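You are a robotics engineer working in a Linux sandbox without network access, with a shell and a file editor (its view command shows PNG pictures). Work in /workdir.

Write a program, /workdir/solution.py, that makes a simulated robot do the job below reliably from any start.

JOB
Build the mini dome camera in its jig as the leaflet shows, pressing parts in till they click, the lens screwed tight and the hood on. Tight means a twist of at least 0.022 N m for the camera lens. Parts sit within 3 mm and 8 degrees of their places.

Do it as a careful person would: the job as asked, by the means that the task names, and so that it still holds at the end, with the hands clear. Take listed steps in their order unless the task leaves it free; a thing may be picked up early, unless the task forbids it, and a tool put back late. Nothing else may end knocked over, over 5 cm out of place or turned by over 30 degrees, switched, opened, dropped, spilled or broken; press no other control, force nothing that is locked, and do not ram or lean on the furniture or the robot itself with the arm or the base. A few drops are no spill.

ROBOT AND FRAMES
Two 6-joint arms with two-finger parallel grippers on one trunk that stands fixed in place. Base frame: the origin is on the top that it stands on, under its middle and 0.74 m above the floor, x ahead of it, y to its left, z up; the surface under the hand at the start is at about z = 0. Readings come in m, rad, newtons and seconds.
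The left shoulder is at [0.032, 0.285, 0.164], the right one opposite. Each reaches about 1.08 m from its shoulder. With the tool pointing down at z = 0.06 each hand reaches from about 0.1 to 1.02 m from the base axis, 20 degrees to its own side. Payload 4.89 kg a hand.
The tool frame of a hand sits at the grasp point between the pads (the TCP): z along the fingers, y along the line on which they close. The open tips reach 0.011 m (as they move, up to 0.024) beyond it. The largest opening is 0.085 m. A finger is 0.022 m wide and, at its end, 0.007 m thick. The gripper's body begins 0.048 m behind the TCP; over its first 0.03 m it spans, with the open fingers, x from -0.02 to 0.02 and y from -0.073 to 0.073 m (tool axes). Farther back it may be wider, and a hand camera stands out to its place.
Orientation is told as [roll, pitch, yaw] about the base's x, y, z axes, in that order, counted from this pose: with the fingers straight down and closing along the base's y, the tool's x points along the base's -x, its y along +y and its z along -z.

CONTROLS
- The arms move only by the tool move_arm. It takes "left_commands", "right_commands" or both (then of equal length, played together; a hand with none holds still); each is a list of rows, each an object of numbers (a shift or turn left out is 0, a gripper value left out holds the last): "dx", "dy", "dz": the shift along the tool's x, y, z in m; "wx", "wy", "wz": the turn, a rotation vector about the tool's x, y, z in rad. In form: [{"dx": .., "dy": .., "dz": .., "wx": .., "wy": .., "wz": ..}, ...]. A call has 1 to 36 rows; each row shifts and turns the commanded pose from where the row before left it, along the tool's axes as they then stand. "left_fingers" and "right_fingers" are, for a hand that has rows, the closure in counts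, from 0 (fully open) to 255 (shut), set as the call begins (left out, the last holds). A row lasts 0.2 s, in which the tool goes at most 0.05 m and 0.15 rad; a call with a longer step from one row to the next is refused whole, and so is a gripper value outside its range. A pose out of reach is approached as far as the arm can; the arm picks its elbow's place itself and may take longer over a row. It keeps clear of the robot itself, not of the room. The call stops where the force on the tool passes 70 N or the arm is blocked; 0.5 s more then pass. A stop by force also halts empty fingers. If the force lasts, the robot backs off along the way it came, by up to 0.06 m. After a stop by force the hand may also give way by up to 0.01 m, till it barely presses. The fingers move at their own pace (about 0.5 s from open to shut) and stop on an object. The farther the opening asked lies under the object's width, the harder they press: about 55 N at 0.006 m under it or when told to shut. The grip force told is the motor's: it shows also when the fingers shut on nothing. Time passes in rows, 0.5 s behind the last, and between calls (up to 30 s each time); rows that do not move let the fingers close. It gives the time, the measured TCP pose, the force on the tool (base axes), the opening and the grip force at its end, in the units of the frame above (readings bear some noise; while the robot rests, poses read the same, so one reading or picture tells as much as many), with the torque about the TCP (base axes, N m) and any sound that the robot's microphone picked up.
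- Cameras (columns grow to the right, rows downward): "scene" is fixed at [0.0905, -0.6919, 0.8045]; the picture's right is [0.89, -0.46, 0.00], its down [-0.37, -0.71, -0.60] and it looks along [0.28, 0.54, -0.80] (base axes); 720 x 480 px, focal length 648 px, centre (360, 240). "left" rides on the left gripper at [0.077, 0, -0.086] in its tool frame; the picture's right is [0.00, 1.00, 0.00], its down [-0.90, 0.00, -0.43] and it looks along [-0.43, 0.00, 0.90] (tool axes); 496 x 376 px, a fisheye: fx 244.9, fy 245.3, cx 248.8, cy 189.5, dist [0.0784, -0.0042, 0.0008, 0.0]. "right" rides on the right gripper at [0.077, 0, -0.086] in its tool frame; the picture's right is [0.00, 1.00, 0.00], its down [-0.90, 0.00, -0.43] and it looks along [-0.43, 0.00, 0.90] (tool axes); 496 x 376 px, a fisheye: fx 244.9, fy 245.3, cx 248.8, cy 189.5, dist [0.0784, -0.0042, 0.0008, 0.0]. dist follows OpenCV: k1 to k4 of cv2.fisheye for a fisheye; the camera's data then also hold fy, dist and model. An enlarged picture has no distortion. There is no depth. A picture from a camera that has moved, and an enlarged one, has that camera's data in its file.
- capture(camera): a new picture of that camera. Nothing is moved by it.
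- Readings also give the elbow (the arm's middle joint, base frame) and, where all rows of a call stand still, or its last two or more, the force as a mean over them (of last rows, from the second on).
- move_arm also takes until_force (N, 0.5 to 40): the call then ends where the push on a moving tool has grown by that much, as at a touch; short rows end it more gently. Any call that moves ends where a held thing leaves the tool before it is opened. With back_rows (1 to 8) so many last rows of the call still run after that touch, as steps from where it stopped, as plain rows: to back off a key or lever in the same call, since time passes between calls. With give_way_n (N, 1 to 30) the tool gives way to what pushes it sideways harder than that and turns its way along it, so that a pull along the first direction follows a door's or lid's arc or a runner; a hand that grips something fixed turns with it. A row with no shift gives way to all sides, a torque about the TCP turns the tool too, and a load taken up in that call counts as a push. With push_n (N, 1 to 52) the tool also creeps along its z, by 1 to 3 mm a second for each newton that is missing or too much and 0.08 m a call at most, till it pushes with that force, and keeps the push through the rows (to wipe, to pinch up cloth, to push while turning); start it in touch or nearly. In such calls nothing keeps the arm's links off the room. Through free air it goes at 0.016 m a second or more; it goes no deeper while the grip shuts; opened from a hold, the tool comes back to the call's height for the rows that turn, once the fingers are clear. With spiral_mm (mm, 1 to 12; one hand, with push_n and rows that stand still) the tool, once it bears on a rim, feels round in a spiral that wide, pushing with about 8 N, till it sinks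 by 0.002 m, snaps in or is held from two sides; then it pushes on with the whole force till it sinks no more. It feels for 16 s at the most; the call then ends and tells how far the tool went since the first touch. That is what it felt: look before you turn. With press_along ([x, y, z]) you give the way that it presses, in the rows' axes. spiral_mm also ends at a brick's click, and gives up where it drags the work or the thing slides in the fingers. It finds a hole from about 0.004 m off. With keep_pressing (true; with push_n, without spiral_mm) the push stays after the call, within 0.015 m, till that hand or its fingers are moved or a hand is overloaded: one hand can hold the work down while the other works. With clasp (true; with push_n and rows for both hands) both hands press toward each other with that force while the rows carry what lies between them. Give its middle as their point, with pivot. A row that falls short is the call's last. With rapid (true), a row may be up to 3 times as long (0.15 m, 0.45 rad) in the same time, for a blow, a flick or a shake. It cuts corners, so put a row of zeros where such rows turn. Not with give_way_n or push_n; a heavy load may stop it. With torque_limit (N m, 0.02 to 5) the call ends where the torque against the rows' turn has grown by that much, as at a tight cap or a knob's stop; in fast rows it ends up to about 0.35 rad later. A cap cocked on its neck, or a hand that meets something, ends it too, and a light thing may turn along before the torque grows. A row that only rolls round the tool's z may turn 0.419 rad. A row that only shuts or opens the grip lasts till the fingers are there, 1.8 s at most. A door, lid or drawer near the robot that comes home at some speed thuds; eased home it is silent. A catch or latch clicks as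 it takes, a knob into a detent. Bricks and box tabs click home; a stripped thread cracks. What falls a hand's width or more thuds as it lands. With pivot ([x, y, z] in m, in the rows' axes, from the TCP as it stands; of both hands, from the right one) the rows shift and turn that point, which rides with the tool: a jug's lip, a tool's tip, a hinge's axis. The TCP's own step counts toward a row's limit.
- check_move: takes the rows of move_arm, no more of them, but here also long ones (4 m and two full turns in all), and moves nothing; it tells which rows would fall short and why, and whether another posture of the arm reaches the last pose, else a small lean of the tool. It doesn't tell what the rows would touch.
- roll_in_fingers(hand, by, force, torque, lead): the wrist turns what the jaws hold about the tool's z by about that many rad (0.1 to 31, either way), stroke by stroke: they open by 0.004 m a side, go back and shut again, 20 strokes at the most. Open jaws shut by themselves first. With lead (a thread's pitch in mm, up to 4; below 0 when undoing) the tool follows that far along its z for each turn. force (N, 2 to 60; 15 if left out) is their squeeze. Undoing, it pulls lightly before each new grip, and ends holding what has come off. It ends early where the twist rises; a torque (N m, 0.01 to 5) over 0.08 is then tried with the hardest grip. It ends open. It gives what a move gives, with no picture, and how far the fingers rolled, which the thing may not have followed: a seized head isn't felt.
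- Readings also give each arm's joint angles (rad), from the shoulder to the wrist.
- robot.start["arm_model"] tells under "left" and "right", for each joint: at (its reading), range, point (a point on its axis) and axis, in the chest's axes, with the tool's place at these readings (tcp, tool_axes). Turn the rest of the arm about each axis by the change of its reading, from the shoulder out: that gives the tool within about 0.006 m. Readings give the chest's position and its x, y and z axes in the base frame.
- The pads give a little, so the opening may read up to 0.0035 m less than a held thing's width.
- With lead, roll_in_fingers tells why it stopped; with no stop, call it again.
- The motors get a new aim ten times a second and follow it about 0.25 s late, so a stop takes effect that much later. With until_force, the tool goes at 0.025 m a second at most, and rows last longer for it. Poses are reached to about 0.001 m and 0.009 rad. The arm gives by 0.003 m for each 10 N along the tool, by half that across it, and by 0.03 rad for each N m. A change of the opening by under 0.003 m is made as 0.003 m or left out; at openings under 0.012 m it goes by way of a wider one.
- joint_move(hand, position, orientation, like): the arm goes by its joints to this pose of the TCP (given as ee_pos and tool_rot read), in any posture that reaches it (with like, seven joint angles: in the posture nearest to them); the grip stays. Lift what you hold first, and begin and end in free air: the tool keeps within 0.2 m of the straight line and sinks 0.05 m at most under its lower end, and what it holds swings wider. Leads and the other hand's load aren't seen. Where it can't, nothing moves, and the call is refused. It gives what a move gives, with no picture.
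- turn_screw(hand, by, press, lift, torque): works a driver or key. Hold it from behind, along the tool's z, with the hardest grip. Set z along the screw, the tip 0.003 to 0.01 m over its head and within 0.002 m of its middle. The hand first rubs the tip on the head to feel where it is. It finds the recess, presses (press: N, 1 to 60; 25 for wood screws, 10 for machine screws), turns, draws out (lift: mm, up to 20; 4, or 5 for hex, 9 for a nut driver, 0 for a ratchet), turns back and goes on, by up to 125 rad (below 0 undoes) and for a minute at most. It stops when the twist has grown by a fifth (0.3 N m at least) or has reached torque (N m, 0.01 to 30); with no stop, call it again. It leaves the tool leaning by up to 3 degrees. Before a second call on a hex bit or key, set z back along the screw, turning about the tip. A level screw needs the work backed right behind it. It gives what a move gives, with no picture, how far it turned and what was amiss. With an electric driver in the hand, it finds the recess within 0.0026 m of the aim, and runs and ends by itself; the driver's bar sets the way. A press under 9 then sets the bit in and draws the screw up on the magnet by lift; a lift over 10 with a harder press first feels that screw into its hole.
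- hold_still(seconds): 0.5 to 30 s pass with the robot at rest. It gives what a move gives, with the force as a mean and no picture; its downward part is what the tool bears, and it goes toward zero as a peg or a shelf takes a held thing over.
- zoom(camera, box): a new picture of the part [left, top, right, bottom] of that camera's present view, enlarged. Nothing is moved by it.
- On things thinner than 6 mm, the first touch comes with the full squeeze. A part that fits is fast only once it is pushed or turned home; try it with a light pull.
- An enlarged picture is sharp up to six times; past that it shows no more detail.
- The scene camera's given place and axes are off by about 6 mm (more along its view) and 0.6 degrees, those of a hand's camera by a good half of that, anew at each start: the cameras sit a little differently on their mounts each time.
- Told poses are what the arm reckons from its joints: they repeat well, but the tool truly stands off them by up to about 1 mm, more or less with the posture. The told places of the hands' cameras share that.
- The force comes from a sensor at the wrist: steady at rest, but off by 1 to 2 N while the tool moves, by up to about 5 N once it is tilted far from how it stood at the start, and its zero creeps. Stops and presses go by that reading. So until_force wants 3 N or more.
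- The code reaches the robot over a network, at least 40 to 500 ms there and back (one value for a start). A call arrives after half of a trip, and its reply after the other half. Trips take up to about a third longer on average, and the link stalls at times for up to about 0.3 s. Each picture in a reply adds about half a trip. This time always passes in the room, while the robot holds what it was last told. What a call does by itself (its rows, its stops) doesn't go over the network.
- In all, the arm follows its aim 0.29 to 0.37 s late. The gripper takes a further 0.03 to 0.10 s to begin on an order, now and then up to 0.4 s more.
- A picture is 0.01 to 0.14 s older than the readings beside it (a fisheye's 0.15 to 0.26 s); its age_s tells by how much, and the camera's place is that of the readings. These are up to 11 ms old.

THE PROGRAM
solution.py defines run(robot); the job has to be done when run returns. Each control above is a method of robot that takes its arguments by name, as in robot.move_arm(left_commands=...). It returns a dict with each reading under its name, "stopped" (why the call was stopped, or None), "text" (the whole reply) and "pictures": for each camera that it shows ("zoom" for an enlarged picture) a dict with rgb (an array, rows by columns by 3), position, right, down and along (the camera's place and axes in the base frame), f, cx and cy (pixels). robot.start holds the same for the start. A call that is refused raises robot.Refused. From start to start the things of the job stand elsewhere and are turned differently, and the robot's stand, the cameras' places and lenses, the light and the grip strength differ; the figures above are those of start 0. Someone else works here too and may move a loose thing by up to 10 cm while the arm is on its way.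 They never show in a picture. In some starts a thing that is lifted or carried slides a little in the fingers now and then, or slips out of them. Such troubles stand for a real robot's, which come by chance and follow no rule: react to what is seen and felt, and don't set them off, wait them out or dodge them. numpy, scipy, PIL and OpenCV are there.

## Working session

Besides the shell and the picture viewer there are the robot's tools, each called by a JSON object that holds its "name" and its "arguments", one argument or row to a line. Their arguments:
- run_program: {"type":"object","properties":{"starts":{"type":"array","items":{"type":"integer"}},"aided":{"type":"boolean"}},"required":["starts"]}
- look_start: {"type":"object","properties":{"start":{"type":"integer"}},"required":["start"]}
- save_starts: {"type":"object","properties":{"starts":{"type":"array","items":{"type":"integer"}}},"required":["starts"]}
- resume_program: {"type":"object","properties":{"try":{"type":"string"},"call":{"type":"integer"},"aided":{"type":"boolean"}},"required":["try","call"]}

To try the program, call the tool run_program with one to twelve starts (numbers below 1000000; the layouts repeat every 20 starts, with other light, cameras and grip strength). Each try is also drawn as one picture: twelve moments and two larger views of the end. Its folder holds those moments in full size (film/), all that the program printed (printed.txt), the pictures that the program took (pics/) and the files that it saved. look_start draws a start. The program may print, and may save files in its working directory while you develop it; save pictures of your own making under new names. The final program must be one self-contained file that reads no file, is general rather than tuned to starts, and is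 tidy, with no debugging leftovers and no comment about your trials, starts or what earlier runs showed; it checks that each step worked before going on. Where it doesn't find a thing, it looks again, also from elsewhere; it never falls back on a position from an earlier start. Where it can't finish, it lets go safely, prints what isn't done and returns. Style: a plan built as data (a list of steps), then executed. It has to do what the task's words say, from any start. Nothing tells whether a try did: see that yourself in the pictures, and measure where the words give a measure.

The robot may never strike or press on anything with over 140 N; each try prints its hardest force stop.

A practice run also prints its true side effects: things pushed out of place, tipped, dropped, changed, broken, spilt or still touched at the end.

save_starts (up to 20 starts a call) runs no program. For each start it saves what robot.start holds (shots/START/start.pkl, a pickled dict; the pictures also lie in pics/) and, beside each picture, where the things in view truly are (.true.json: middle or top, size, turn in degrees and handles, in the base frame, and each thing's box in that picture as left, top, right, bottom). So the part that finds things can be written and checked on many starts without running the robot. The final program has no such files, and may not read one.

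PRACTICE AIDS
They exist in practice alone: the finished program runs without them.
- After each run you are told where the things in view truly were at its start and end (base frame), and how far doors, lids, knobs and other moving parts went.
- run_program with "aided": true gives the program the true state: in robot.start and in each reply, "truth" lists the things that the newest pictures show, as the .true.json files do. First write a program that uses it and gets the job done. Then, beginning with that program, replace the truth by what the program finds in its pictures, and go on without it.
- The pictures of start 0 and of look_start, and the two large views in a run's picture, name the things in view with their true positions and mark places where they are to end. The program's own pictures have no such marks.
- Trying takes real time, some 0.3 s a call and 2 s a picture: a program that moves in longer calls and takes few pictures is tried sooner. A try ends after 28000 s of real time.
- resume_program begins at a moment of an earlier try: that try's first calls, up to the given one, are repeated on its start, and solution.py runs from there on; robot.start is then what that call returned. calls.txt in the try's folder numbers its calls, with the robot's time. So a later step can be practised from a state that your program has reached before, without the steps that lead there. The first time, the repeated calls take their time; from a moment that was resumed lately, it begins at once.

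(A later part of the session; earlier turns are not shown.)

View /workdir/pics/a.png

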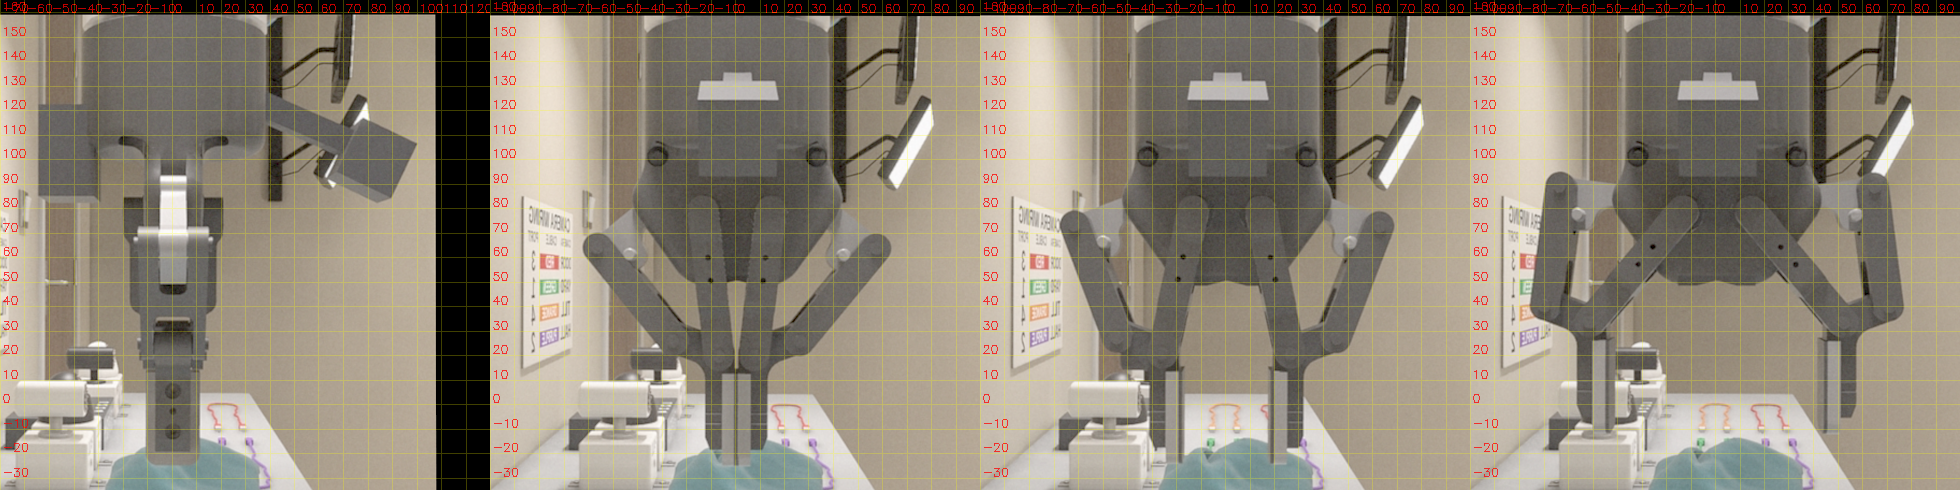

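```bash
cd /workdir; ls -la . dev; cat dev/a_geometry.py
```

```text
.:
total 44
drwxr-xr-x  7 agent agent 4096 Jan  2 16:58 .
drwxr-xr-x 22 root  root  4096 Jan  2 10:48 ..
drwxr-xr-x  2 agent agent 4096 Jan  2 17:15 dev
drwxr-xr-x  2 agent agent 4096 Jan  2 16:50 pics
drwxr-xr-x 11 agent agent 4096 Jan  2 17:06 runs
drwxr-xr-x 22 agent agent 4096 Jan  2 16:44 shots
-rw-r--r--  1 agent agent 5327 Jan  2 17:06 solution.py
drwxr-xr-x  3 agent agent 4096 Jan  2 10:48 start0
-rw-r--r--  1 agent agent 1219 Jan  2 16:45 tab.py

dev:
total 76
drwxr-xr-x 2 agent agent 4096 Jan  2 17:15 .
drwxr-xr-x 7 agent agent 4096 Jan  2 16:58 ..
-rw-r--r-- 1 agent agent 7849 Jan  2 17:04 a_geometry.py
-rw-r--r-- 1 agent agent 6161 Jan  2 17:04 c_view.py
-rw-r--r-- 1 agent agent  505 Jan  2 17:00 data.py
-rw-r--r-- 1 agent agent 4676 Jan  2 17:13 fit9.pkl
-rw-r--r-- 1 agent agent 8674 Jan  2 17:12 fit_all.py
-rw-r--r-- 1 agent agent 1830 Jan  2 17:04 fit_base.py
-rw-r--r-- 1 agent agent 2765 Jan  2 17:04 fitdims.py
-rw-r--r-- 1 agent agent 2239 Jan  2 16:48 lib0.py
-rw-r--r-- 1 agent agent 2121 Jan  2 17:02 meas.py
-rw-r--r-- 1 agent agent  593 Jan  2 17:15 meas2.py
-rw-r--r-- 1 agent agent 1461 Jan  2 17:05 mounts006.pkl
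-rw-r--r-- 1 agent agent  850 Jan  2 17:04 tools.py
"""Builds the mini dome camera in its jig, as its leaflet shows."""
from dataclasses import dataclass

import cv2
import numpy as np
from scipy.spatial import cKDTree
from scipy.spatial.transform import Rotation

MM = 0.001
X, Y, Z = np.eye(3)


# ---------------------------------------------------------------- poses (4 x 4 matrices)

def turn(vector):
    return Rotation.from_rotvec(vector).as_matrix()


def pose(position=(0, 0, 0), rotation=np.eye(3)):
    result = np.eye(4)
    result[:3, :3], result[:3, 3] = rotation, position
    return result


def spin(angle, axis=Z):
    return pose(rotation=turn(angle * np.asarray(axis)))


def inverse(a):
    return pose(-a[:3, :3].T @ a[:3, 3], a[:3, :3].T)


def apply(a, points):
    return np.asarray(points) @ a[:3, :3].T + a[:3, 3]


def unit(v):
    return v / (np.linalg.norm(v, axis=-1, keepdims=True) + 1e-12)


def turn_between(a, b):
    """The rotation vector, in base axes, that turns pose a into pose b."""
    return Rotation.from_matrix(b[:3, :3] @ a[:3, :3].T).as_rotvec()


def distance(a, b):
    return float(np.linalg.norm(a[:3, 3] - b[:3, 3]))


def angle_between(u, v):
    return float(np.arccos(np.clip(unit(u) @ unit(v), -1, 1)))


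def shortest_turn(u, v):
    """The rotation matrix that takes direction u to direction v the shortest way."""
    axis = np.cross(u, v)
    if np.linalg.norm(axis) < 1e-9:
        axis = np.cross(u, X if abs(u[0]) < 0.9 else Y)
    return turn(unit(axis) * angle_between(u, v))


def nudged(a, step):
    """Pose a, shifted by step[:3] and turned about its own origin by step[3:], in base axes."""
    return pose(a[:3, 3] + step[:3], turn(step[3:]) @ a[:3, :3])


def shifted(a, offset):
    return pose(a[:3, 3] + offset, a[:3, :3])


# ---------------------------------------------------------------- shapes (drawn in mm)

def circle(radius, z, at=(0, 0), count=48):
    angles = np.arange(count) * 2 * np.pi / count
    return np.stack([at[0] + radius * np.cos(angles), at[1] + radius * np.sin(angles), np.full(count, z)], 1)


def rectangle(length, width, z, at=(0, 0)):
    corners = np.array([[1, 1], [-1, 1], [-1, -1], [1, -1]]) * [length / 2, width / 2] + at
    return np.c_[corners, np.full(4, z)]


def loft(loops, paint, place=np.eye(4)):
    """A solid skinned over loops that run up its outside; paint names one colour, or one a band."""
    paints = [paint] * len(loops) if isinstance(paint, str) else paint
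    return apply(place, np.array(loops, float)) * MM, paints


def lathe(profile, paint, at=(0, 0), count=48, place=np.eye(4)):
    return loft([circle(r, z, at, count) for r, z in profile], paint, place)


def block(length, width, low, high, paint, at=(0, 0), place=np.eye(4)):
    sizes = [(0, 0, low), (length, width, low), (length, width, high), (0, 0, high)]
    return loft([rectangle(*size, at) for size in sizes], paint, place)


def rod(radius, low, high, paint, at=(0, 0), count=24, place=np.eye(4)):
    return lathe([(0, low), (radius, low), (radius, high), (0, high)], paint, at, count, place)


def tube(outer, inner, low, high, paint, at=(0, 0), count=48):
    return lathe([(inner, low), (outer, low), (outer, high), (inner, high)], paint, at, count)


def frame(outer, inner, low, high, paint, at=(0, 0)):
    sizes = [(*inner, low), (*outer, low), (*outer, high), (*inner, high)]
    return loft([rectangle(*size, at) for size in sizes], paint)


class Shape:
    """Solids as four-sided faces, with the edges between them and a cloud of surface points."""

    def __init__(self, *solids):
        quads, paints, edges, sides = [], [], [], []
        for loops, paint in solids:
            onward = np.roll(loops, -1, 1)
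            above = np.roll(loops, -1, 0)
            number = len(paints) + np.arange(loops.size // 3).reshape(loops.shape[:2])
            quads.append(np.stack([loops, onward, np.roll(onward, -1, 0), above], 2).reshape(-1, 4, 3))
            paints += list(np.repeat(paint, loops.shape[1]))
            for end, axis in ((onward, 0), (above, 1)):
                edges.append(np.stack([loops, end], 2).reshape(-1, 2, 3))
                sides.append(np.stack([number, np.roll(number, 1, axis)], 2).reshape(-1, 2))
        quads, paints, edges, sides = np.vstack(quads), np.array(paints), np.vstack(edges), np.vstack(sides)
        normals = np.cross(quads[:, 2] - quads[:, 0], quads[:, 3] - quads[:, 1])
        areas = np.linalg.norm(normals, axis=1) / 2
        real = areas > 1e-11
        keep = real[sides].all(1) & (np.linalg.norm(edges[:, 1] - edges[:, 0], axis=1) > 1e-6)
        self.edges, self.sides = edges[keep], (np.cumsum(real) - 1)[sides[keep]]
        self.quads, self.paints, self.areas, self.normals = quads[real], paints[real], areas[real], unit(normals[real])
        one, other = self.sides.T
        self.crease = ((self.normals[one] * self.normals[other]).sum(1) < 0.8) | (self.paints[one] != self.paints[other])
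        corners = self.quads.reshape(-1, 3)
        self.middle = (corners.min(0) + corners.max(0)) / 2
        self.radius = np.linalg.norm(corners - self.middle, axis=1).max()
        self.corners = np.unique(corners.round(5), axis=0)

    def scatter(self, count):
        """Evenly strewn surface points, and the face that each lies on."""
        order = np.arange(count) + 0.5
        faces = np.searchsorted(np.cumsum(self.areas), order / count * self.areas.sum())
        u, v = (order * 0.7548777 % 1)[:, None], (order * 0.5698403 % 1)[:, None]
        a, b, c, d = self.quads[faces].transpose(1, 0, 2)
        return (a + u * (b - a)) * (1 - v) + (d + u * (c - d)) * v, faces

    def cloud(self, spacing=1.5 * MM):
        points = np.vstack([self.corners, self.scatter(int(2 * self.areas.sum() / spacing ** 2))[0]])
        return points[np.unique(np.round(points / spacing), axis=0, return_index=True)[1]]

    def faces_toward(self, place, eye):
        local = apply(inverse(place), eye)
        return ((local - self.quads[:, 0]) * self.normals).sum(1) > 0


def in_sight(points, eye, bodies):
    """Which of the points the eye sees past the bodies, given as (shape, pose) pairs."""
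    seen = np.ones(len(points), bool)
    rays = unit(points - eye).astype(np.float32)
    ranges = np.linalg.norm(points - eye, axis=1)
    for shape, place in bodies:
        middle = apply(place, shape.middle) - eye
        near = np.flatnonzero(seen & (np.linalg.norm(np.cross(rays, middle), axis=1) < shape.radius))
        if not len(near):
            continue
        front = shape.faces_toward(place, eye)
        quads = apply(place, shape.quads[front]) - eye
        normals = shape.normals[front] @ place[:3, :3].T
        walls = unit(np.cross(quads, np.roll(quads, -1, 1))).astype(np.float32)
        within = rays[near] @ walls[:, 0].T <= 1e-6
        for side in (1, 2, 3):
            within &= rays[near] @ walls[:, side].T <= 1e-6
        ray, face = np.nonzero(within)
        ray = near[ray]
        slope = np.minimum((rays[ray] * normals[face]).sum(1), -1e-6)
        depth = (quads[face, 0] * normals[face]).sum(1) / slope
        seen[ray[(ranges[ray] - depth) * -slope > 0.12 * MM]] = False
    return seen


def outline(shape, place, eye, spacing):
    """Points, in the shape's frame, along its creases and its silhouette, with their directions."""
    front = shape.faces_toward(place, eye)[shape.sides]
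    edges = shape.edges[(front[:, 0] != front[:, 1]) | (shape.crease & front.any(1))]
    spans = edges[:, 1] - edges[:, 0]
    sight = unit(apply(inverse(place), eye) - edges[:, 0])
    lengths = np.linalg.norm(np.cross(spans, sight), axis=1)
    ends = np.cumsum(lengths)
    marks = np.arange(spacing / 2, ends[-1], spacing)
    which = np.searchsorted(ends, marks)
    share = (ends[which] - marks) / lengths[which]
    return edges[which, 1] - share[:, None] * spans[which], unit(spans[which])
```

```bash
cd /workdir; cat dev/c_view.py; cat dev/tools.py dev/data.py dev/lib0.py
```

```text
# ---------------------------------------------------------------- pictures and fitting shapes to them

def sample(image, pixels):
    """The image's values at pixel positions, given as an array (rows, columns, 2)."""
    pixels = pixels.astype(np.float32) - 0.5
    return cv2.remap(image, pixels[..., 0], pixels[..., 1], cv2.INTER_LINEAR, borderMode=cv2.BORDER_REPLICATE)


class View:
    """An enlarged picture of a hand camera, with the bodies that stood in its way."""

    def __init__(self, picture, mount, bodies=()):
        axes = np.array([picture["right"], picture["down"], picture["along"]]).T
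        self.told = pose(picture["position"], Rotation.from_matrix(axes).as_matrix())
        self.camera = self.told @ mount
        self.focal, self.centre = picture["f"], np.array([picture["cx"], picture["cy"]])
        self.rgb = np.ascontiguousarray(picture["rgb"])
        self.size = np.array(self.rgb.shape[1::-1])
        self.bodies = list(bodies)
        self.tone = cv2.GaussianBlur(np.sqrt(self.rgb.astype(np.float32) + 4), (0, 0), 1.0)
        self.grain = float(np.median(np.linalg.norm(np.diff(self.tone, axis=0), axis=2))) + 0.004

    @property
    def eye(self):
        return self.camera[:3, 3]

    def project(self, points, camera=None):
        local = apply(inverse(self.camera if camera is None else camera), points)
        return self.centre + self.focal * local[..., :2] / local[..., 2:]

    def on_level(self, pixels, z):
        """Where the rays through these pixels meet the level z."""
        flat = (np.asarray(pixels, float) - self.centre) / self.focal
        rays = np.concatenate([flat, np.ones_like(flat[..., :1])], -1) @ self.camera[:3, :3].T
        return self.eye + rays * (z - self.eye[2]) / rays[..., 2:]

    def covers(self, pixels, margin=3):
        return ((pixels > margin) & (pixels < self.size - margin)).all(-1)

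    def pixel_size(self, point):
        return float((point - self.eye) @ self.camera[:3, 2]) / self.focal

    def edges_of(self, shape, place, count, others=()):
        """Visible outline points of a shape (its own frame), their pixels and their normals there."""
        points, directions = outline(shape, place, self.eye, 2 * np.pi * shape.radius / count)
        world = apply(place, points)
        pixels = self.project(world)
        keep = self.covers(pixels)
        keep[keep] = in_sight(world[keep], self.eye, [*self.bodies, *others, (shape, place)])
        along = unit(self.project(apply(place, points + 1e-4 * directions)) - pixels)
        return points[keep], pixels[keep], along[keep][:, ::-1] * [1, -1]

    def nearest_edges(self, pixels, normals, reach):
        """For each outline point: how far along its normal the picture has an edge, and how clear it is."""
        steps = np.arange(-np.ceil(reach) - 2, np.ceil(reach) + 2.1, 0.5)
        line = pixels[:, None] + steps[:, None] * normals[:, None]
        aside = (normals[:, ::-1] * [1.5, -1.5])[:, None]
        tones = (sample(self.tone, line - aside) + sample(self.tone, line) + sample(self.tone, line + aside)) / 3
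        slope = np.linalg.norm(tones[:, 2:] - tones[:, :-2], axis=2)
        before, here, after = slope[:, :-2], slope[:, 1:-1], slope[:, 2:]
        offsets = steps[2:-2]
        clearness = here ** 2 / (here ** 2 + (4 * self.grain) ** 2)
        merit = ((here >= before) & (here > after)) * clearness * here ** 0.4 * np.exp(-(offsets / reach) ** 2)
        best = np.arange(len(pixels)), merit.argmax(1)
        bend = np.minimum(before[best] - 2 * here[best] + after[best], -1e-9)
        found = offsets[best[1]] + np.clip(0.25 * (before[best] - after[best]) / bend, -0.5, 0.5)
        return found, clearness[best] * (merit[best] > 0)


def adjust(shape, views, arrange, spreads, reaches, others=(), count=110):
    """Finds the values for which arrange(values) -> (pose, cameras) lays the shape on the pictures' edges.

    spreads tells how far each value is expected to lie from zero. Also gives the share of the outline that is met.
    """
    values, spreads, support = np.zeros(len(spreads)), np.asarray(spreads, float), 0.0
    for reach in reaches:
        place, cameras = arrange(values)
        pairs = []
        for number, (view, camera) in enumerate(zip(views, cameras)):
            view.camera = camera
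            points, pixels, normals = view.edges_of(shape, place, count, others)
            if len(points):
                found, clearness = view.nearest_edges(pixels, normals, reach)
                pairs.append((number, points, normals, (pixels * normals).sum(1) + found, clearness))
        if not pairs:
            return values, 0.0

        def misses(trial):
            place, cameras = arrange(trial)
            return np.concatenate([(views[n].project(apply(place, points), cameras[n]) * normals).sum(1) - aim
                                   for n, points, normals, aim, _ in pairs])

        clearness = np.concatenate([pair[-1] for pair in pairs])
        miss = misses(values)
        slopes = np.stack([(misses(values + 1e-5 * row) - miss) / 1e-5 for row in np.eye(len(values))], 1)
        step = np.zeros(len(values))
        for _ in range(4):
            weights = 0.1 * clearness / (1 + ((miss + slopes @ step) / (0.3 * reach)) ** 2)
            step = -np.linalg.solve(slopes.T @ (weights[:, None] * slopes) + np.diag(spreads ** -2),
                                    slopes.T @ (weights * miss) + values / spreads ** 2)
        values = values + step
        support = float(np.mean(clearness * np.exp(-((miss + slopes @ step) / 1.5) ** 2)))
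    for view, camera in zip(views, arrange(values)[1]):
        view.camera = camera
    return values, support


def refine(shape, place, views, spreads, reaches=(8, 5, 3, 2, 2), others=()):
    """The pose near the given one that fits the pictures best, and how well it does."""
    centred, cameras = place @ pose(shape.middle), [view.camera for view in views]

    def arrange(values):
        return nudged(centred, values) @ pose(-shape.middle), cameras

    values, support = adjust(shape, views, arrange, spreads, reaches, others)
    return arrange(values)[0], support
import sys,json,glob
exec(open('/workdir/dev/a_geometry.py').read()); exec(open('/workdir/dev/c_view.py').read())
from data import *
def overlay(view,bodies,scale=1,gamma=0.7,count=260,crop=None):
    im=(255*(view.rgb/255.)**gamma).astype(np.uint8)
    im=cv2.resize(im,None,fx=scale,fy=scale,interpolation=cv2.INTER_CUBIC)
    allp=[]
    for k,(s,p) in enumerate(bodies):
        pts,pix,nr=view.edges_of(s,p,count,[b for j,b in enumerate(bodies) if j!=k]); allp.append(pix)
        for q in pix: cv2.circle(im,tuple(int(round((a*scale-0.5)*16)) for a in q),10,[(0,255,0),(255,0,255),(255,255,0),(0,255,255)][k%4],-1,cv2.LINE_AA,4)
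    if crop and len(allp[0]):
        lo,hi=allp[0].min(0),allp[0].max(0); c=(lo+hi)/2*scale; h=int(max(hi-lo)*scale*crop/2)+6
        im=cv2.getRectSubPix(im,(2*h,2*h),tuple(map(float,c)))
    return im[::-1,::-1]
import pickle,cv2,glob,numpy as np
def load(path):
    D=pickle.load(open(path,'rb'))
    for d in D:
        d['pic']['rgb']=cv2.imdecode(d['pic']['png'],1)
    return D
def sheet(name,ims,cols=4,size=None):
    if size: ims=[cv2.resize(i,(size,size),interpolation=cv2.INTER_AREA) for i in ims]
    ims=list(ims)
    while len(ims)%cols: ims.append(np.zeros_like(ims[0]))
    a=np.vstack([np.hstack(ims[i:i+cols]) for i in range(0,len(ims),cols)])
    cv2.imwrite(name,cv2.cvtColor(a,cv2.COLOR_RGB2BGR))
import numpy as np, cv2, time
from scipy.spatial.transform import Rotation as Rot
R0=np.diag([-1.,1.,-1.])
def rpy(r,p,y): return Rot.from_euler('xyz',[r,p,y]).as_matrix()@R0
class H:
    def __init__(s,robot):
        s.r=robot; s.last=robot.start
    def pose(s,h): return np.array(s.last[h+'_ee_pos']), rpy(*s.last[h+'_tool_rot'])
    def rows(s,h,p,R,step=0.045,astep=0.14,p0=None,Ra=None):
        if p0 is None: p0,Ra=s.pose(h)
        p=np.array(p,float)
        w=Rot.from_matrix(Ra.T@R).as_rotvec()
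        n=int(max(1,np.ceil(np.linalg.norm(p-p0)/step),np.ceil(np.linalg.norm(w)/astep)))
        out=[]
        for i in range(n):
            Ri=Ra@Rot.from_rotvec(w*i/n).as_matrix()
            d=Ri.T@(p-p0)/n
            out.append(dict(dx=float(d[0]),dy=float(d[1]),dz=float(d[2]),wx=float(w[0]/n),wy=float(w[1]/n),wz=float(w[2]/n)))
        return out
    def go(s,h,p,R=None,fingers=None,step=0.045,**k):
        if R is None: R=s.pose(h)[1]
        rows=s.rows(h,p,R,step)
        while rows:
            a={h+'_commands':rows[:36]}; rows=rows[36:]
            if fingers is not None: a[h+'_fingers']=fingers
            s.last=s.r.move_arm(**a,**k)
        print('go',h,np.round(p,4),'->',s.last[h+'_ee_pos'],s.last[h+'_tool_rot'],s.last['stopped'],'t',s.last['clock'])
        return s.last
def project(c,P):
    d=np.atleast_2d(P)-c['position']
    x,y,z=d@c['right'],d@c['down'],d@c['along']
    if c.get('model')=='fisheye':
        r=np.hypot(x,y)+1e-12; th=np.arctan2(r,z); k=c['dist']
        td=th*(1+k[0]*th**2+k[1]*th**4+k[2]*th**6+k[3]*th**8)
        return np.stack([c['cx']+c['f']*td*x/r,c['cy']+c['fy']*td*y/r],-1)
    return np.stack([c['cx']+c['f']*x/z,c['cy']+c['f']*y/z],-1)
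def zoom_at(robot,cam,c,P,half):
    u,v=project(c,P)[0]
    u=np.clip(u,half,496-half); v=np.clip(v,half,376-half)
    return robot.zoom(camera=cam,box=[int(u-half),int(v-half),int(u+half),int(v+half)])['pictures']['zoom']
def save(n,a): cv2.imwrite(n,cv2.cvtColor(np.ascontiguousarray(a),cv2.COLOR_RGB2BGR))
CAM=np.array([0.077,0,-0.086]); CAMZ=np.array([-0.431,0,0.9023])
def view_pose(P,dist,yaw,pitch,off=0.0):
    R=rpy(0,pitch,yaw)
    a=Rot.from_rotvec([0,off,0]).as_matrix()@CAMZ
    return np.array(P)-R@a*dist-R@CAM,R
```

```bash
cd /workdir; cat dev/fit_base.py; cat dev/fit_all.py; cat tab.py
```

```text
from fitdims import *
import pickle
def base(p):
    return Shape(
      tube(p(55.5,'jo'),p(50.6,'ji'),0,p(6,'jz'),'cream'),
      lathe([(0,0),(p(50,'fr'),0),(p(50,'fr'),p(10,'fz')),(p(46.2,'ro'),p(10,'fz')),(p(46.2,'ro'),p(17,'rz1')),(p(45.5,'ro2'),p(18,'rz')),(p(43.5,'ri'),p(18,'rz')),(p(43,'ri2'),p(15,'floor')),(0,p(15,'floor'))],'white'),
      lathe([(0,10),(p(9,'pr'),10),(p(9,'pr'),p(25,'pz1')),(p(8,'pr2'),p(26,'pz')),(p(6,'ur'),p(26,'pz')),(p(6,'ur'),p(30,'uz')),(p(5,'ur2'),31),(0,31)],'metal',count=24),
      block(p(7,'tl'),p(12,'tw'),10,p(17.5,'tz'),'white',at=(p(-40.5,'tx'),0)),
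      rod(p(3.5,'gr'),45,p(64,'gl'),'dark',place=pose([0,0,p(5,'gz')],turn(np.pi/2*Y))))
if __name__=='__main__':
    par=Par(base); mounts={}; groups=[]
    for s in (1,2,12,16):
        D=load(f'../runs/006_start{s}/data.pkl'); C=np.array(D[0]['truth']['mini dome base']['centre'])
        for h in ('left','right'):
            mounts[s,h]=np.eye(4)
            vs=[(View(d['pic'],np.eye(4)),(s,h)) for d in D if d['hand']==h and d['tag']=='mini dome base']
            vs+=[(View(d['pic'],np.eye(4)),(s,h)) for d in D if d['hand']==h and d['tag']=='survey'][:1]
            groups.append(dict(place=pose([C[0]-0.007,C[1],0.008]),views=vs,key=(s,h)))
    bundle(par,groups,mounts,[25,20,15,12,10,8],[.003,.003,1e-5,1e-5,1e-5,.01],True,dimspread=0.001)
    bundle(par,groups,mounts,[8,6,5,4,3,3,2,2],[.003,.003,1e-5,1e-5,1e-5,.01],True,dimspread=2)
    for g in groups: print(g['key'],(g['place'][:3,3]*1000).round(2),turn_between(np.eye(4),g['place']).round(4),(mounts[g['key']][:3,3]*1000).round(2),turn_between(np.eye(4),mounts[g['key']]).round(4))
    sheet('../pics/a.png',[overlay(groups[i]['views'][k][0],[(par.shape(),groups[i]['place'])],2) for i,k in((1,0),(7,1))],2)
    pickle.dump(mounts,open('mounts006.pkl','wb'))
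from fitdims import *
from fit_base import base
import pickle
from numpy.lib.stride_tricks import sliding_window_view as swv
def shift2d(v,sh,place,W=45):
    g=np.stack([cv2.Sobel(v.tone,-1,1,0),cv2.Sobel(v.tone,-1,0,1)])/8
    a=(g[0]**2-g[1]**2).sum(2); b=2*(g[0]*g[1]).sum(2); m=np.hypot(a,b)+1e-9
    s=m/(m+(4*v.grain)**2)*m/cv2.dilate(m,np.ones((3,3)))
    R=np.stack([np.pad(cv2.GaussianBlur(cv2.dilate((s*np.maximum(0,(a*np.cos(k*np.pi/4)+b*np.sin(k*np.pi/4))/m)**2).astype('f'),np.ones((3,3))),(0,0),1.5),W) for k in range(8)])
    pts,pix,nr=v.edges_of(sh,place,150); k=np.round(np.arctan2(nr[:,1],nr[:,0])/np.pi*8).astype(int)%8; q=pix.astype(int)
    S=swv(R,(2*W+1,2*W+1),(1,2))[k,q[:,1],q[:,0]].mean(0)
    return np.array(np.unravel_index(S.argmax(),S.shape))[::-1]-W
def board(p):
    R=p(41,'R'); a=np.radians(np.r_[np.linspace(-168.5,168.5,46),168.5,-168.5]); t=p(2,'t')
    rim=np.c_[R*np.cos(a),R*np.sin(a)]; rim[-2:]=[[p(-35.5,'nx'),p(7,'ny')],[p(-35.5,'nx'),-p(7,'ny')]]
    a[-2:]=np.radians([176,-176]); hole=p(9.5,'h')*np.c_[np.cos(a),np.sin(a)]
    L=[np.c_[l,np.full(48,z)] for l,z in((hole,0),(rim,0),(rim,t),(hole,t))]
    sock=lambda k,ro,ri,at:lathe([(p(ri,k+'i'),t),(p(ro,k+'o'),t),(p(ro,k+'o'),p(6.5,k+'z')),(p(ri+.7,k+'c'),p(6.5,k+'z')),(p(ri,k+'i'),p(5.7,k+'zc'))],'cream',at,24)
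    at=(0,p(-34,'my'))
    ms=loft([rectangle(*s,at) for s in[(p(19.4,'mil'),p(6.4,'miw'),t),(p(23.2,'mol'),p(11,'mow'),t),(p(23.2,'mol'),p(11,'mow'),p(7.5,'mz')),(p(20.8,'mcl'),p(7.8,'mcw'),p(7.5,'mz')),(p(19.4,'mil'),p(6.4,'miw'),p(6.7,'mzc'))]],'cream')
    chips=[block(l,w,t,p(3.2,'cz'),'dark',(x,y)) for x,y,l,w in[(-21,0,12,12),(-19,18,10,6),(4,17,8,4),(18,6,5,8),(18,-18,8,10),(0,-17,5,5),(-20,-17,6,8)]]
    return Shape(loft(L,'green'),sock('s',8.6,6.4,(0,p(33,'sy'))),sock('u',6.6,4.3,(p(23.4,'ux'),p(23.4,'uy'))),ms,block(p(12,'kl'),p(16,'kw'),t,p(14,'kz'),'metal',(p(34,'kx'),0)),*chips)
def ring(p): return Shape(tube(p(49.5,'o'),p(46.3,'i'),0,p(3,'h'),'orange'))
def hood(p):
    r,zc=p(29.5,'br'),p(47.5,'bz')
    return Shape(lathe([(46.5,0),(p(49.5,'R'),0),(p(49.5,'R'),p(24,'z1')),(p(48.3,'r2'),28),(p(45.5,'r3'),31),(p(31,'r4'),p(40,'z4')),(p(29.7,'r5'),p(40,'z4')),(46.5,24)],'white'))
def module(p):
    l,w=p(18.8,'l'),p(5.6,'w')
    return Shape(loft([rectangle(*s) for s in[(0,0,0),(l-p(1.4,'c'),w-p(1.4,'c'),0),(l,w,p(.8,'cz')),(l,w,p(7,'z')),(0,0,p(7,'z'))]],'dark'),block(p(20,'L'),p(6,'W'),p(7,'z'),p(17,'H'),'blue'),block(p(10,'cl'),p(6,'W')+p(.4,'cw'),p(9,'c0'),p(15.3,'c1'),'dark'))
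def can(r,h,paint):
    return lambda p:Shape(lathe([(0,0),(p(r-.7,'rb'),0),(p(r,'r'),p(.8,'zb')),(p(r,'r'),p(h-.6,'zt')),(p(r-.6,'rt'),p(h,'h')),(0,p(h,'h'))],paint,count=24))
def pan(p):
    t=p(5.5,'t'); S=[tube(p(26,'R'),p(5.9,'h'),0,t,'dark',count=24)]
    w,g,th,z=p(13,'w'),p(6.6,'g'),p(2.5,'th'),p(21.5,'z')
    for s in(1,-1):
        y=s*p(21.5,'y'); S.append(block(w,th,t,z,'dark',(0,y)))
        for k in(1,-1):
            pw=(w-g)/2; c=p(1.5,'c')
            S.append(loft([rectangle(0,0,z,(k*(w-pw)/2,y)),rectangle(pw,th,z,(k*(w-pw)/2,y)),rectangle(pw,th,p(29.3,'zc'),(k*(w-pw)/2,y)),rectangle(pw-c,th,p(31,'H'),(k*(w-pw+c)/2,y)),rectangle(0,0,p(31,'H'),(k*(w-pw+c)/2,y))],'dark'))
    return Shape(*S)
def eye(p):
    R,zc,H,f=p(19,'R'),p(20.3,'zc'),p(29,'H'),p(8,'f')
    lat=np.linspace(-np.arccos(f/R),np.arcsin((H-zc)/R),9)
    L=[circle(0,0),circle(f,0)]+[circle(R*np.cos(a),zc+R*np.sin(a)) for a in lat]
    sq=circle(1,0); sq=sq/np.abs(sq).max(1)[:,None]*p(8.8,'s')
    L+=[sq+[0,0,H],sq+[0,0,p(22,'d')],circle(0,p(22,'d'))]
    tr=[lathe([(0,17),(p(3,'tr'),17),(p(3,'tr'),p(22.9,'tc')),(p(2.4,'tr2'),p(23.5,'tl')),(0,p(23.5,'tl'))],'metal',count=16,place=pose([0,0,p(19.5,'tz')],turn(s*np.pi/2*X))) for s in(1,-1)]
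    return Shape(loft(L,'dark'),*tr)
def sensor(p): return Shape(block(p(16.6,'s'),p(16.6,'s'),0,p(5,'t'),'dark'),tube(p(7,'o'),p(5.6,'i'),p(5,'t'),p(17,'H'),'dark',count=24))
def lens(p): return Shape(lathe([(0,0),(p(4.2,'r0'),0),(p(5,'r'),.8),(p(5,'r'),p(6,'z')),(p(8.4,'R'),p(6,'z')),(p(8.4,'R'),p(15.2,'zc')),(p(7.6,'Rc'),p(16,'H')),(p(4.4,'g'),p(16,'H')),(0,p(16,'H'))],['dark']*7+['glass']*2,count=24))
def lamp(p): return Shape(tube(p(15.5,'o'),p(7.5,'i'),0,p(4,'h'),'red'))
def liner(p): return Shape(tube(p(26.5,'o'),p(24.6,'i'),0,p(27,'h'),'dark'))
M={'mini dome base':base,'round circuit board':board,'sealing ring':ring,'mini dome hood':hood,'power module':module,'microphone':can(4,14,'gold'),'speaker':can(6,13,'dark'),'pan ring':pan,'camera eyeball':eye,'image sensor':sensor,'camera lens':lens,'infrared lamp ring':lamp,'dome liner':liner}
def tpose(n,t):
    c=np.array(t['centre']); a=np.radians(t['yaw']+90)
    if n=='mini dome base': c[0]-=0.007
    c[2]=t['foot_top_z'][0]; return pose(c,turn(a*Z))
def multi(items,mounts,reaches,freedims,first=False):
    """joint fit of poses+mounts with dims fixed"""
    keys=sorted(mounts)
    for it,reach in enumerate(reaches):
        n=6*len(keys)+6*len(items);J=[];R=[];W=[]
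        for gi,g in enumerate(items):
            sh=g['par'].shape()
            for v,k in g['views']:
                v.camera=v.told@mounts[k]
                pts,pix,nr=v.edges_of(sh,g['place'],120)
                off=shift2d(v,sh,g['place']) if first and it<2 else np.zeros(2)
                f,c=v.nearest_edges(pix+off,nr,reach); f=f+nr@off; j=np.zeros((len(pts),n))
                pr=lambda pl,cam: ((v.project(apply(pl,pts),cam)-pix)*nr).sum(1)
                for i in range(6):
                    st=np.eye(6)[i]*1e-6
                    j[:,6*len(keys)+6*gi+i]=pr(nudged(g['place'],st),v.camera)/1e-6
                    j[:,6*keys.index(k)+i]=pr(g['place'],v.told@nudged(mounts[k],st))/1e-6
                J.append(j);R.append(-f);W.append(c)
        J=np.vstack(J);R=np.concatenate(R);W=np.concatenate(W)
        sp=np.r_[np.tile([.003]*3+[.006]*3,len(keys)),np.tile([.001,.001,.0002,1e-4,1e-4,.02],len(items))]
        cur=np.r_[np.concatenate([np.r_[mounts[k][:3,3],turn_between(np.eye(4),mounts[k])] for k in keys]),np.zeros(6*len(items))]
        st=np.zeros(n)
        for q in range(8):
            w=0.02*W/(1+((R+J@st)/(0.3*reach+(20 if first and it<2 and q<3 else 0)))**2)
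            st=-np.linalg.solve(J.T@(w[:,None]*J)+np.diag(sp**-2.),J.T@(w*R)+cur/sp**2)
        for i,k in enumerate(keys): mounts[k]=nudged(mounts[k],st[6*i:6*i+6])
        for gi,g in enumerate(items): g['place']=nudged(g['place'],st[6*len(keys)+6*gi:][:6])
    for k in keys: print(k,(mounts[k][:3,3]*1000).round(2),turn_between(np.eye(4),mounts[k]).round(4))
if __name__=='__main__':
    D=load('../runs/007_start9/data.pkl'); T0=D[0]['truth']; mounts={'left':np.eye(4),'right':np.eye(4)}
    P={n:Par(f) for n,f in M.items()}; G={}
    for d in D:
        n=d['tag']
        if n in M: G.setdefault((n,d['hand']),dict(par=P[n],place=tpose(n,T0[n]),views=[],n=n))['views'].append((View(d['pic'],np.eye(4)),d['hand']))
    G['camera lens','left']['views'].append((View(D[36]['pic'],np.eye(4)),'left'))
    for n,hh in(('power module',.0085),('microphone',.007)):
        g=G[n,'right']; c=np.array(T0[n]['centre']); best=None
        for a in np.radians(np.arange(0,360,10)):
            pl=pose(c,turn(a*Z)@turn(np.pi/2*X))@pose([0,0,-hh]); g.setdefault('alts',[]).append(pl)
    use=[g for (n,h),g in G.items() if n not in('power module','microphone','mini dome hood','camera lens')]
    multi(use,mounts,[6,6,6,5,4,3],False,True)
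    for n in('power module','microphone'):
        g=G[n,'right']; vs=[v for v,k in g['views']]
        for v in vs: v.camera=v.told@mounts['right']
        g['place']=max((refine(P[n].shape(),pl,vs,[.002]*3+[.02,.02,.2]) for pl in g['alts']),key=lambda r:r[1])[0]
    for rnd in range(2):
        for n in M:
            gs=[g for (m,h),g in G.items() if m==n]
            if rnd: print(n,end=': ')
            import io,contextlib
            with contextlib.redirect_stdout(sys.stdout if rnd else io.StringIO()):
                bundle(P[n],gs,mounts,[7,5,4,3] if rnd==0 else [3,3,2,2],[.001,.001,.001]+([1e-4,1e-4,.02] if n not in('power module','microphone') else [.02]*3),dimspread=0.7)
        if rnd==0: multi(use,mounts,[4,3,3,2],False)
    for (n,h),g in G.items(): print(n,h,((g['place'][:3,3]-tpose(n,T0[n])[:3,3])*1000).round(2),end='; ')
    pickle.dump(dict(mounts=mounts,vals={n:P[n].val for n in M},places={k:g['place'] for k,g in G.items()}),open('fit9.pkl','wb'))
    ims=[overlay(g['views'][min(2,len(g['views'])-1)][0],[(g['par'].shape(),g['place'])],2,crop=1.1,count=130) for (n,h),g in G.items() if (n,h) not in(('mini dome base','right'),('sealing ring','right'))]
    sheet('../pics/a.png',ims,4,490)
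import json,pickle
import numpy as np
allT=[]
for i in range(20):
    T={}
    for c in ['scene','right','left']:
        for t in json.load(open(f'shots/{i}/pics/000_{c}.true.json'))['things']: T[t['name']]=t
    allT.append(T)
    s=pickle.load(open(f'shots/{i}/start.pkl','rb'))
    b=T['dome kit board']
    B=T['mini dome base']
    print(i,'board',b['centre'],b['yaw'],'base',B['centre'],B.get('yaw'),'leaf',T.get('dome leaflet',{}).get('centre'),T.get('dome leaflet',{}).get('yaw'), s['left_ee_pos'],s['right_ee_pos'], s['pictures']['scene']['position'])
names=sorted({n for T in allT for n in T})
print(names)
for n in names:
    if n in('dome kit board','dome leaflet','mini dome base'): continue
    print(n)
    for i,T in enumerate(allT):
        if n not in T: print('  ',i,'--'); continue
        t=T[n]; b=T['dome kit board']; a=np.radians(b['yaw']+90); R=np.array([[np.cos(a),np.sin(a)],[-np.sin(a),np.cos(a)]])
        p=R@(np.array(t['centre'][:2])-b['centre'][:2])
        print('  ',i,np.round(p*1000).astype(int),t['centre'][2],t.get('yaw'),t.get('tilt'),t['foot_top_z'],t['size'] if i<2 else '',{k:v for k,v in t.items() if k not in('name','centre','size','yaw','tilt','foot_top_z','box')} or '')
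```

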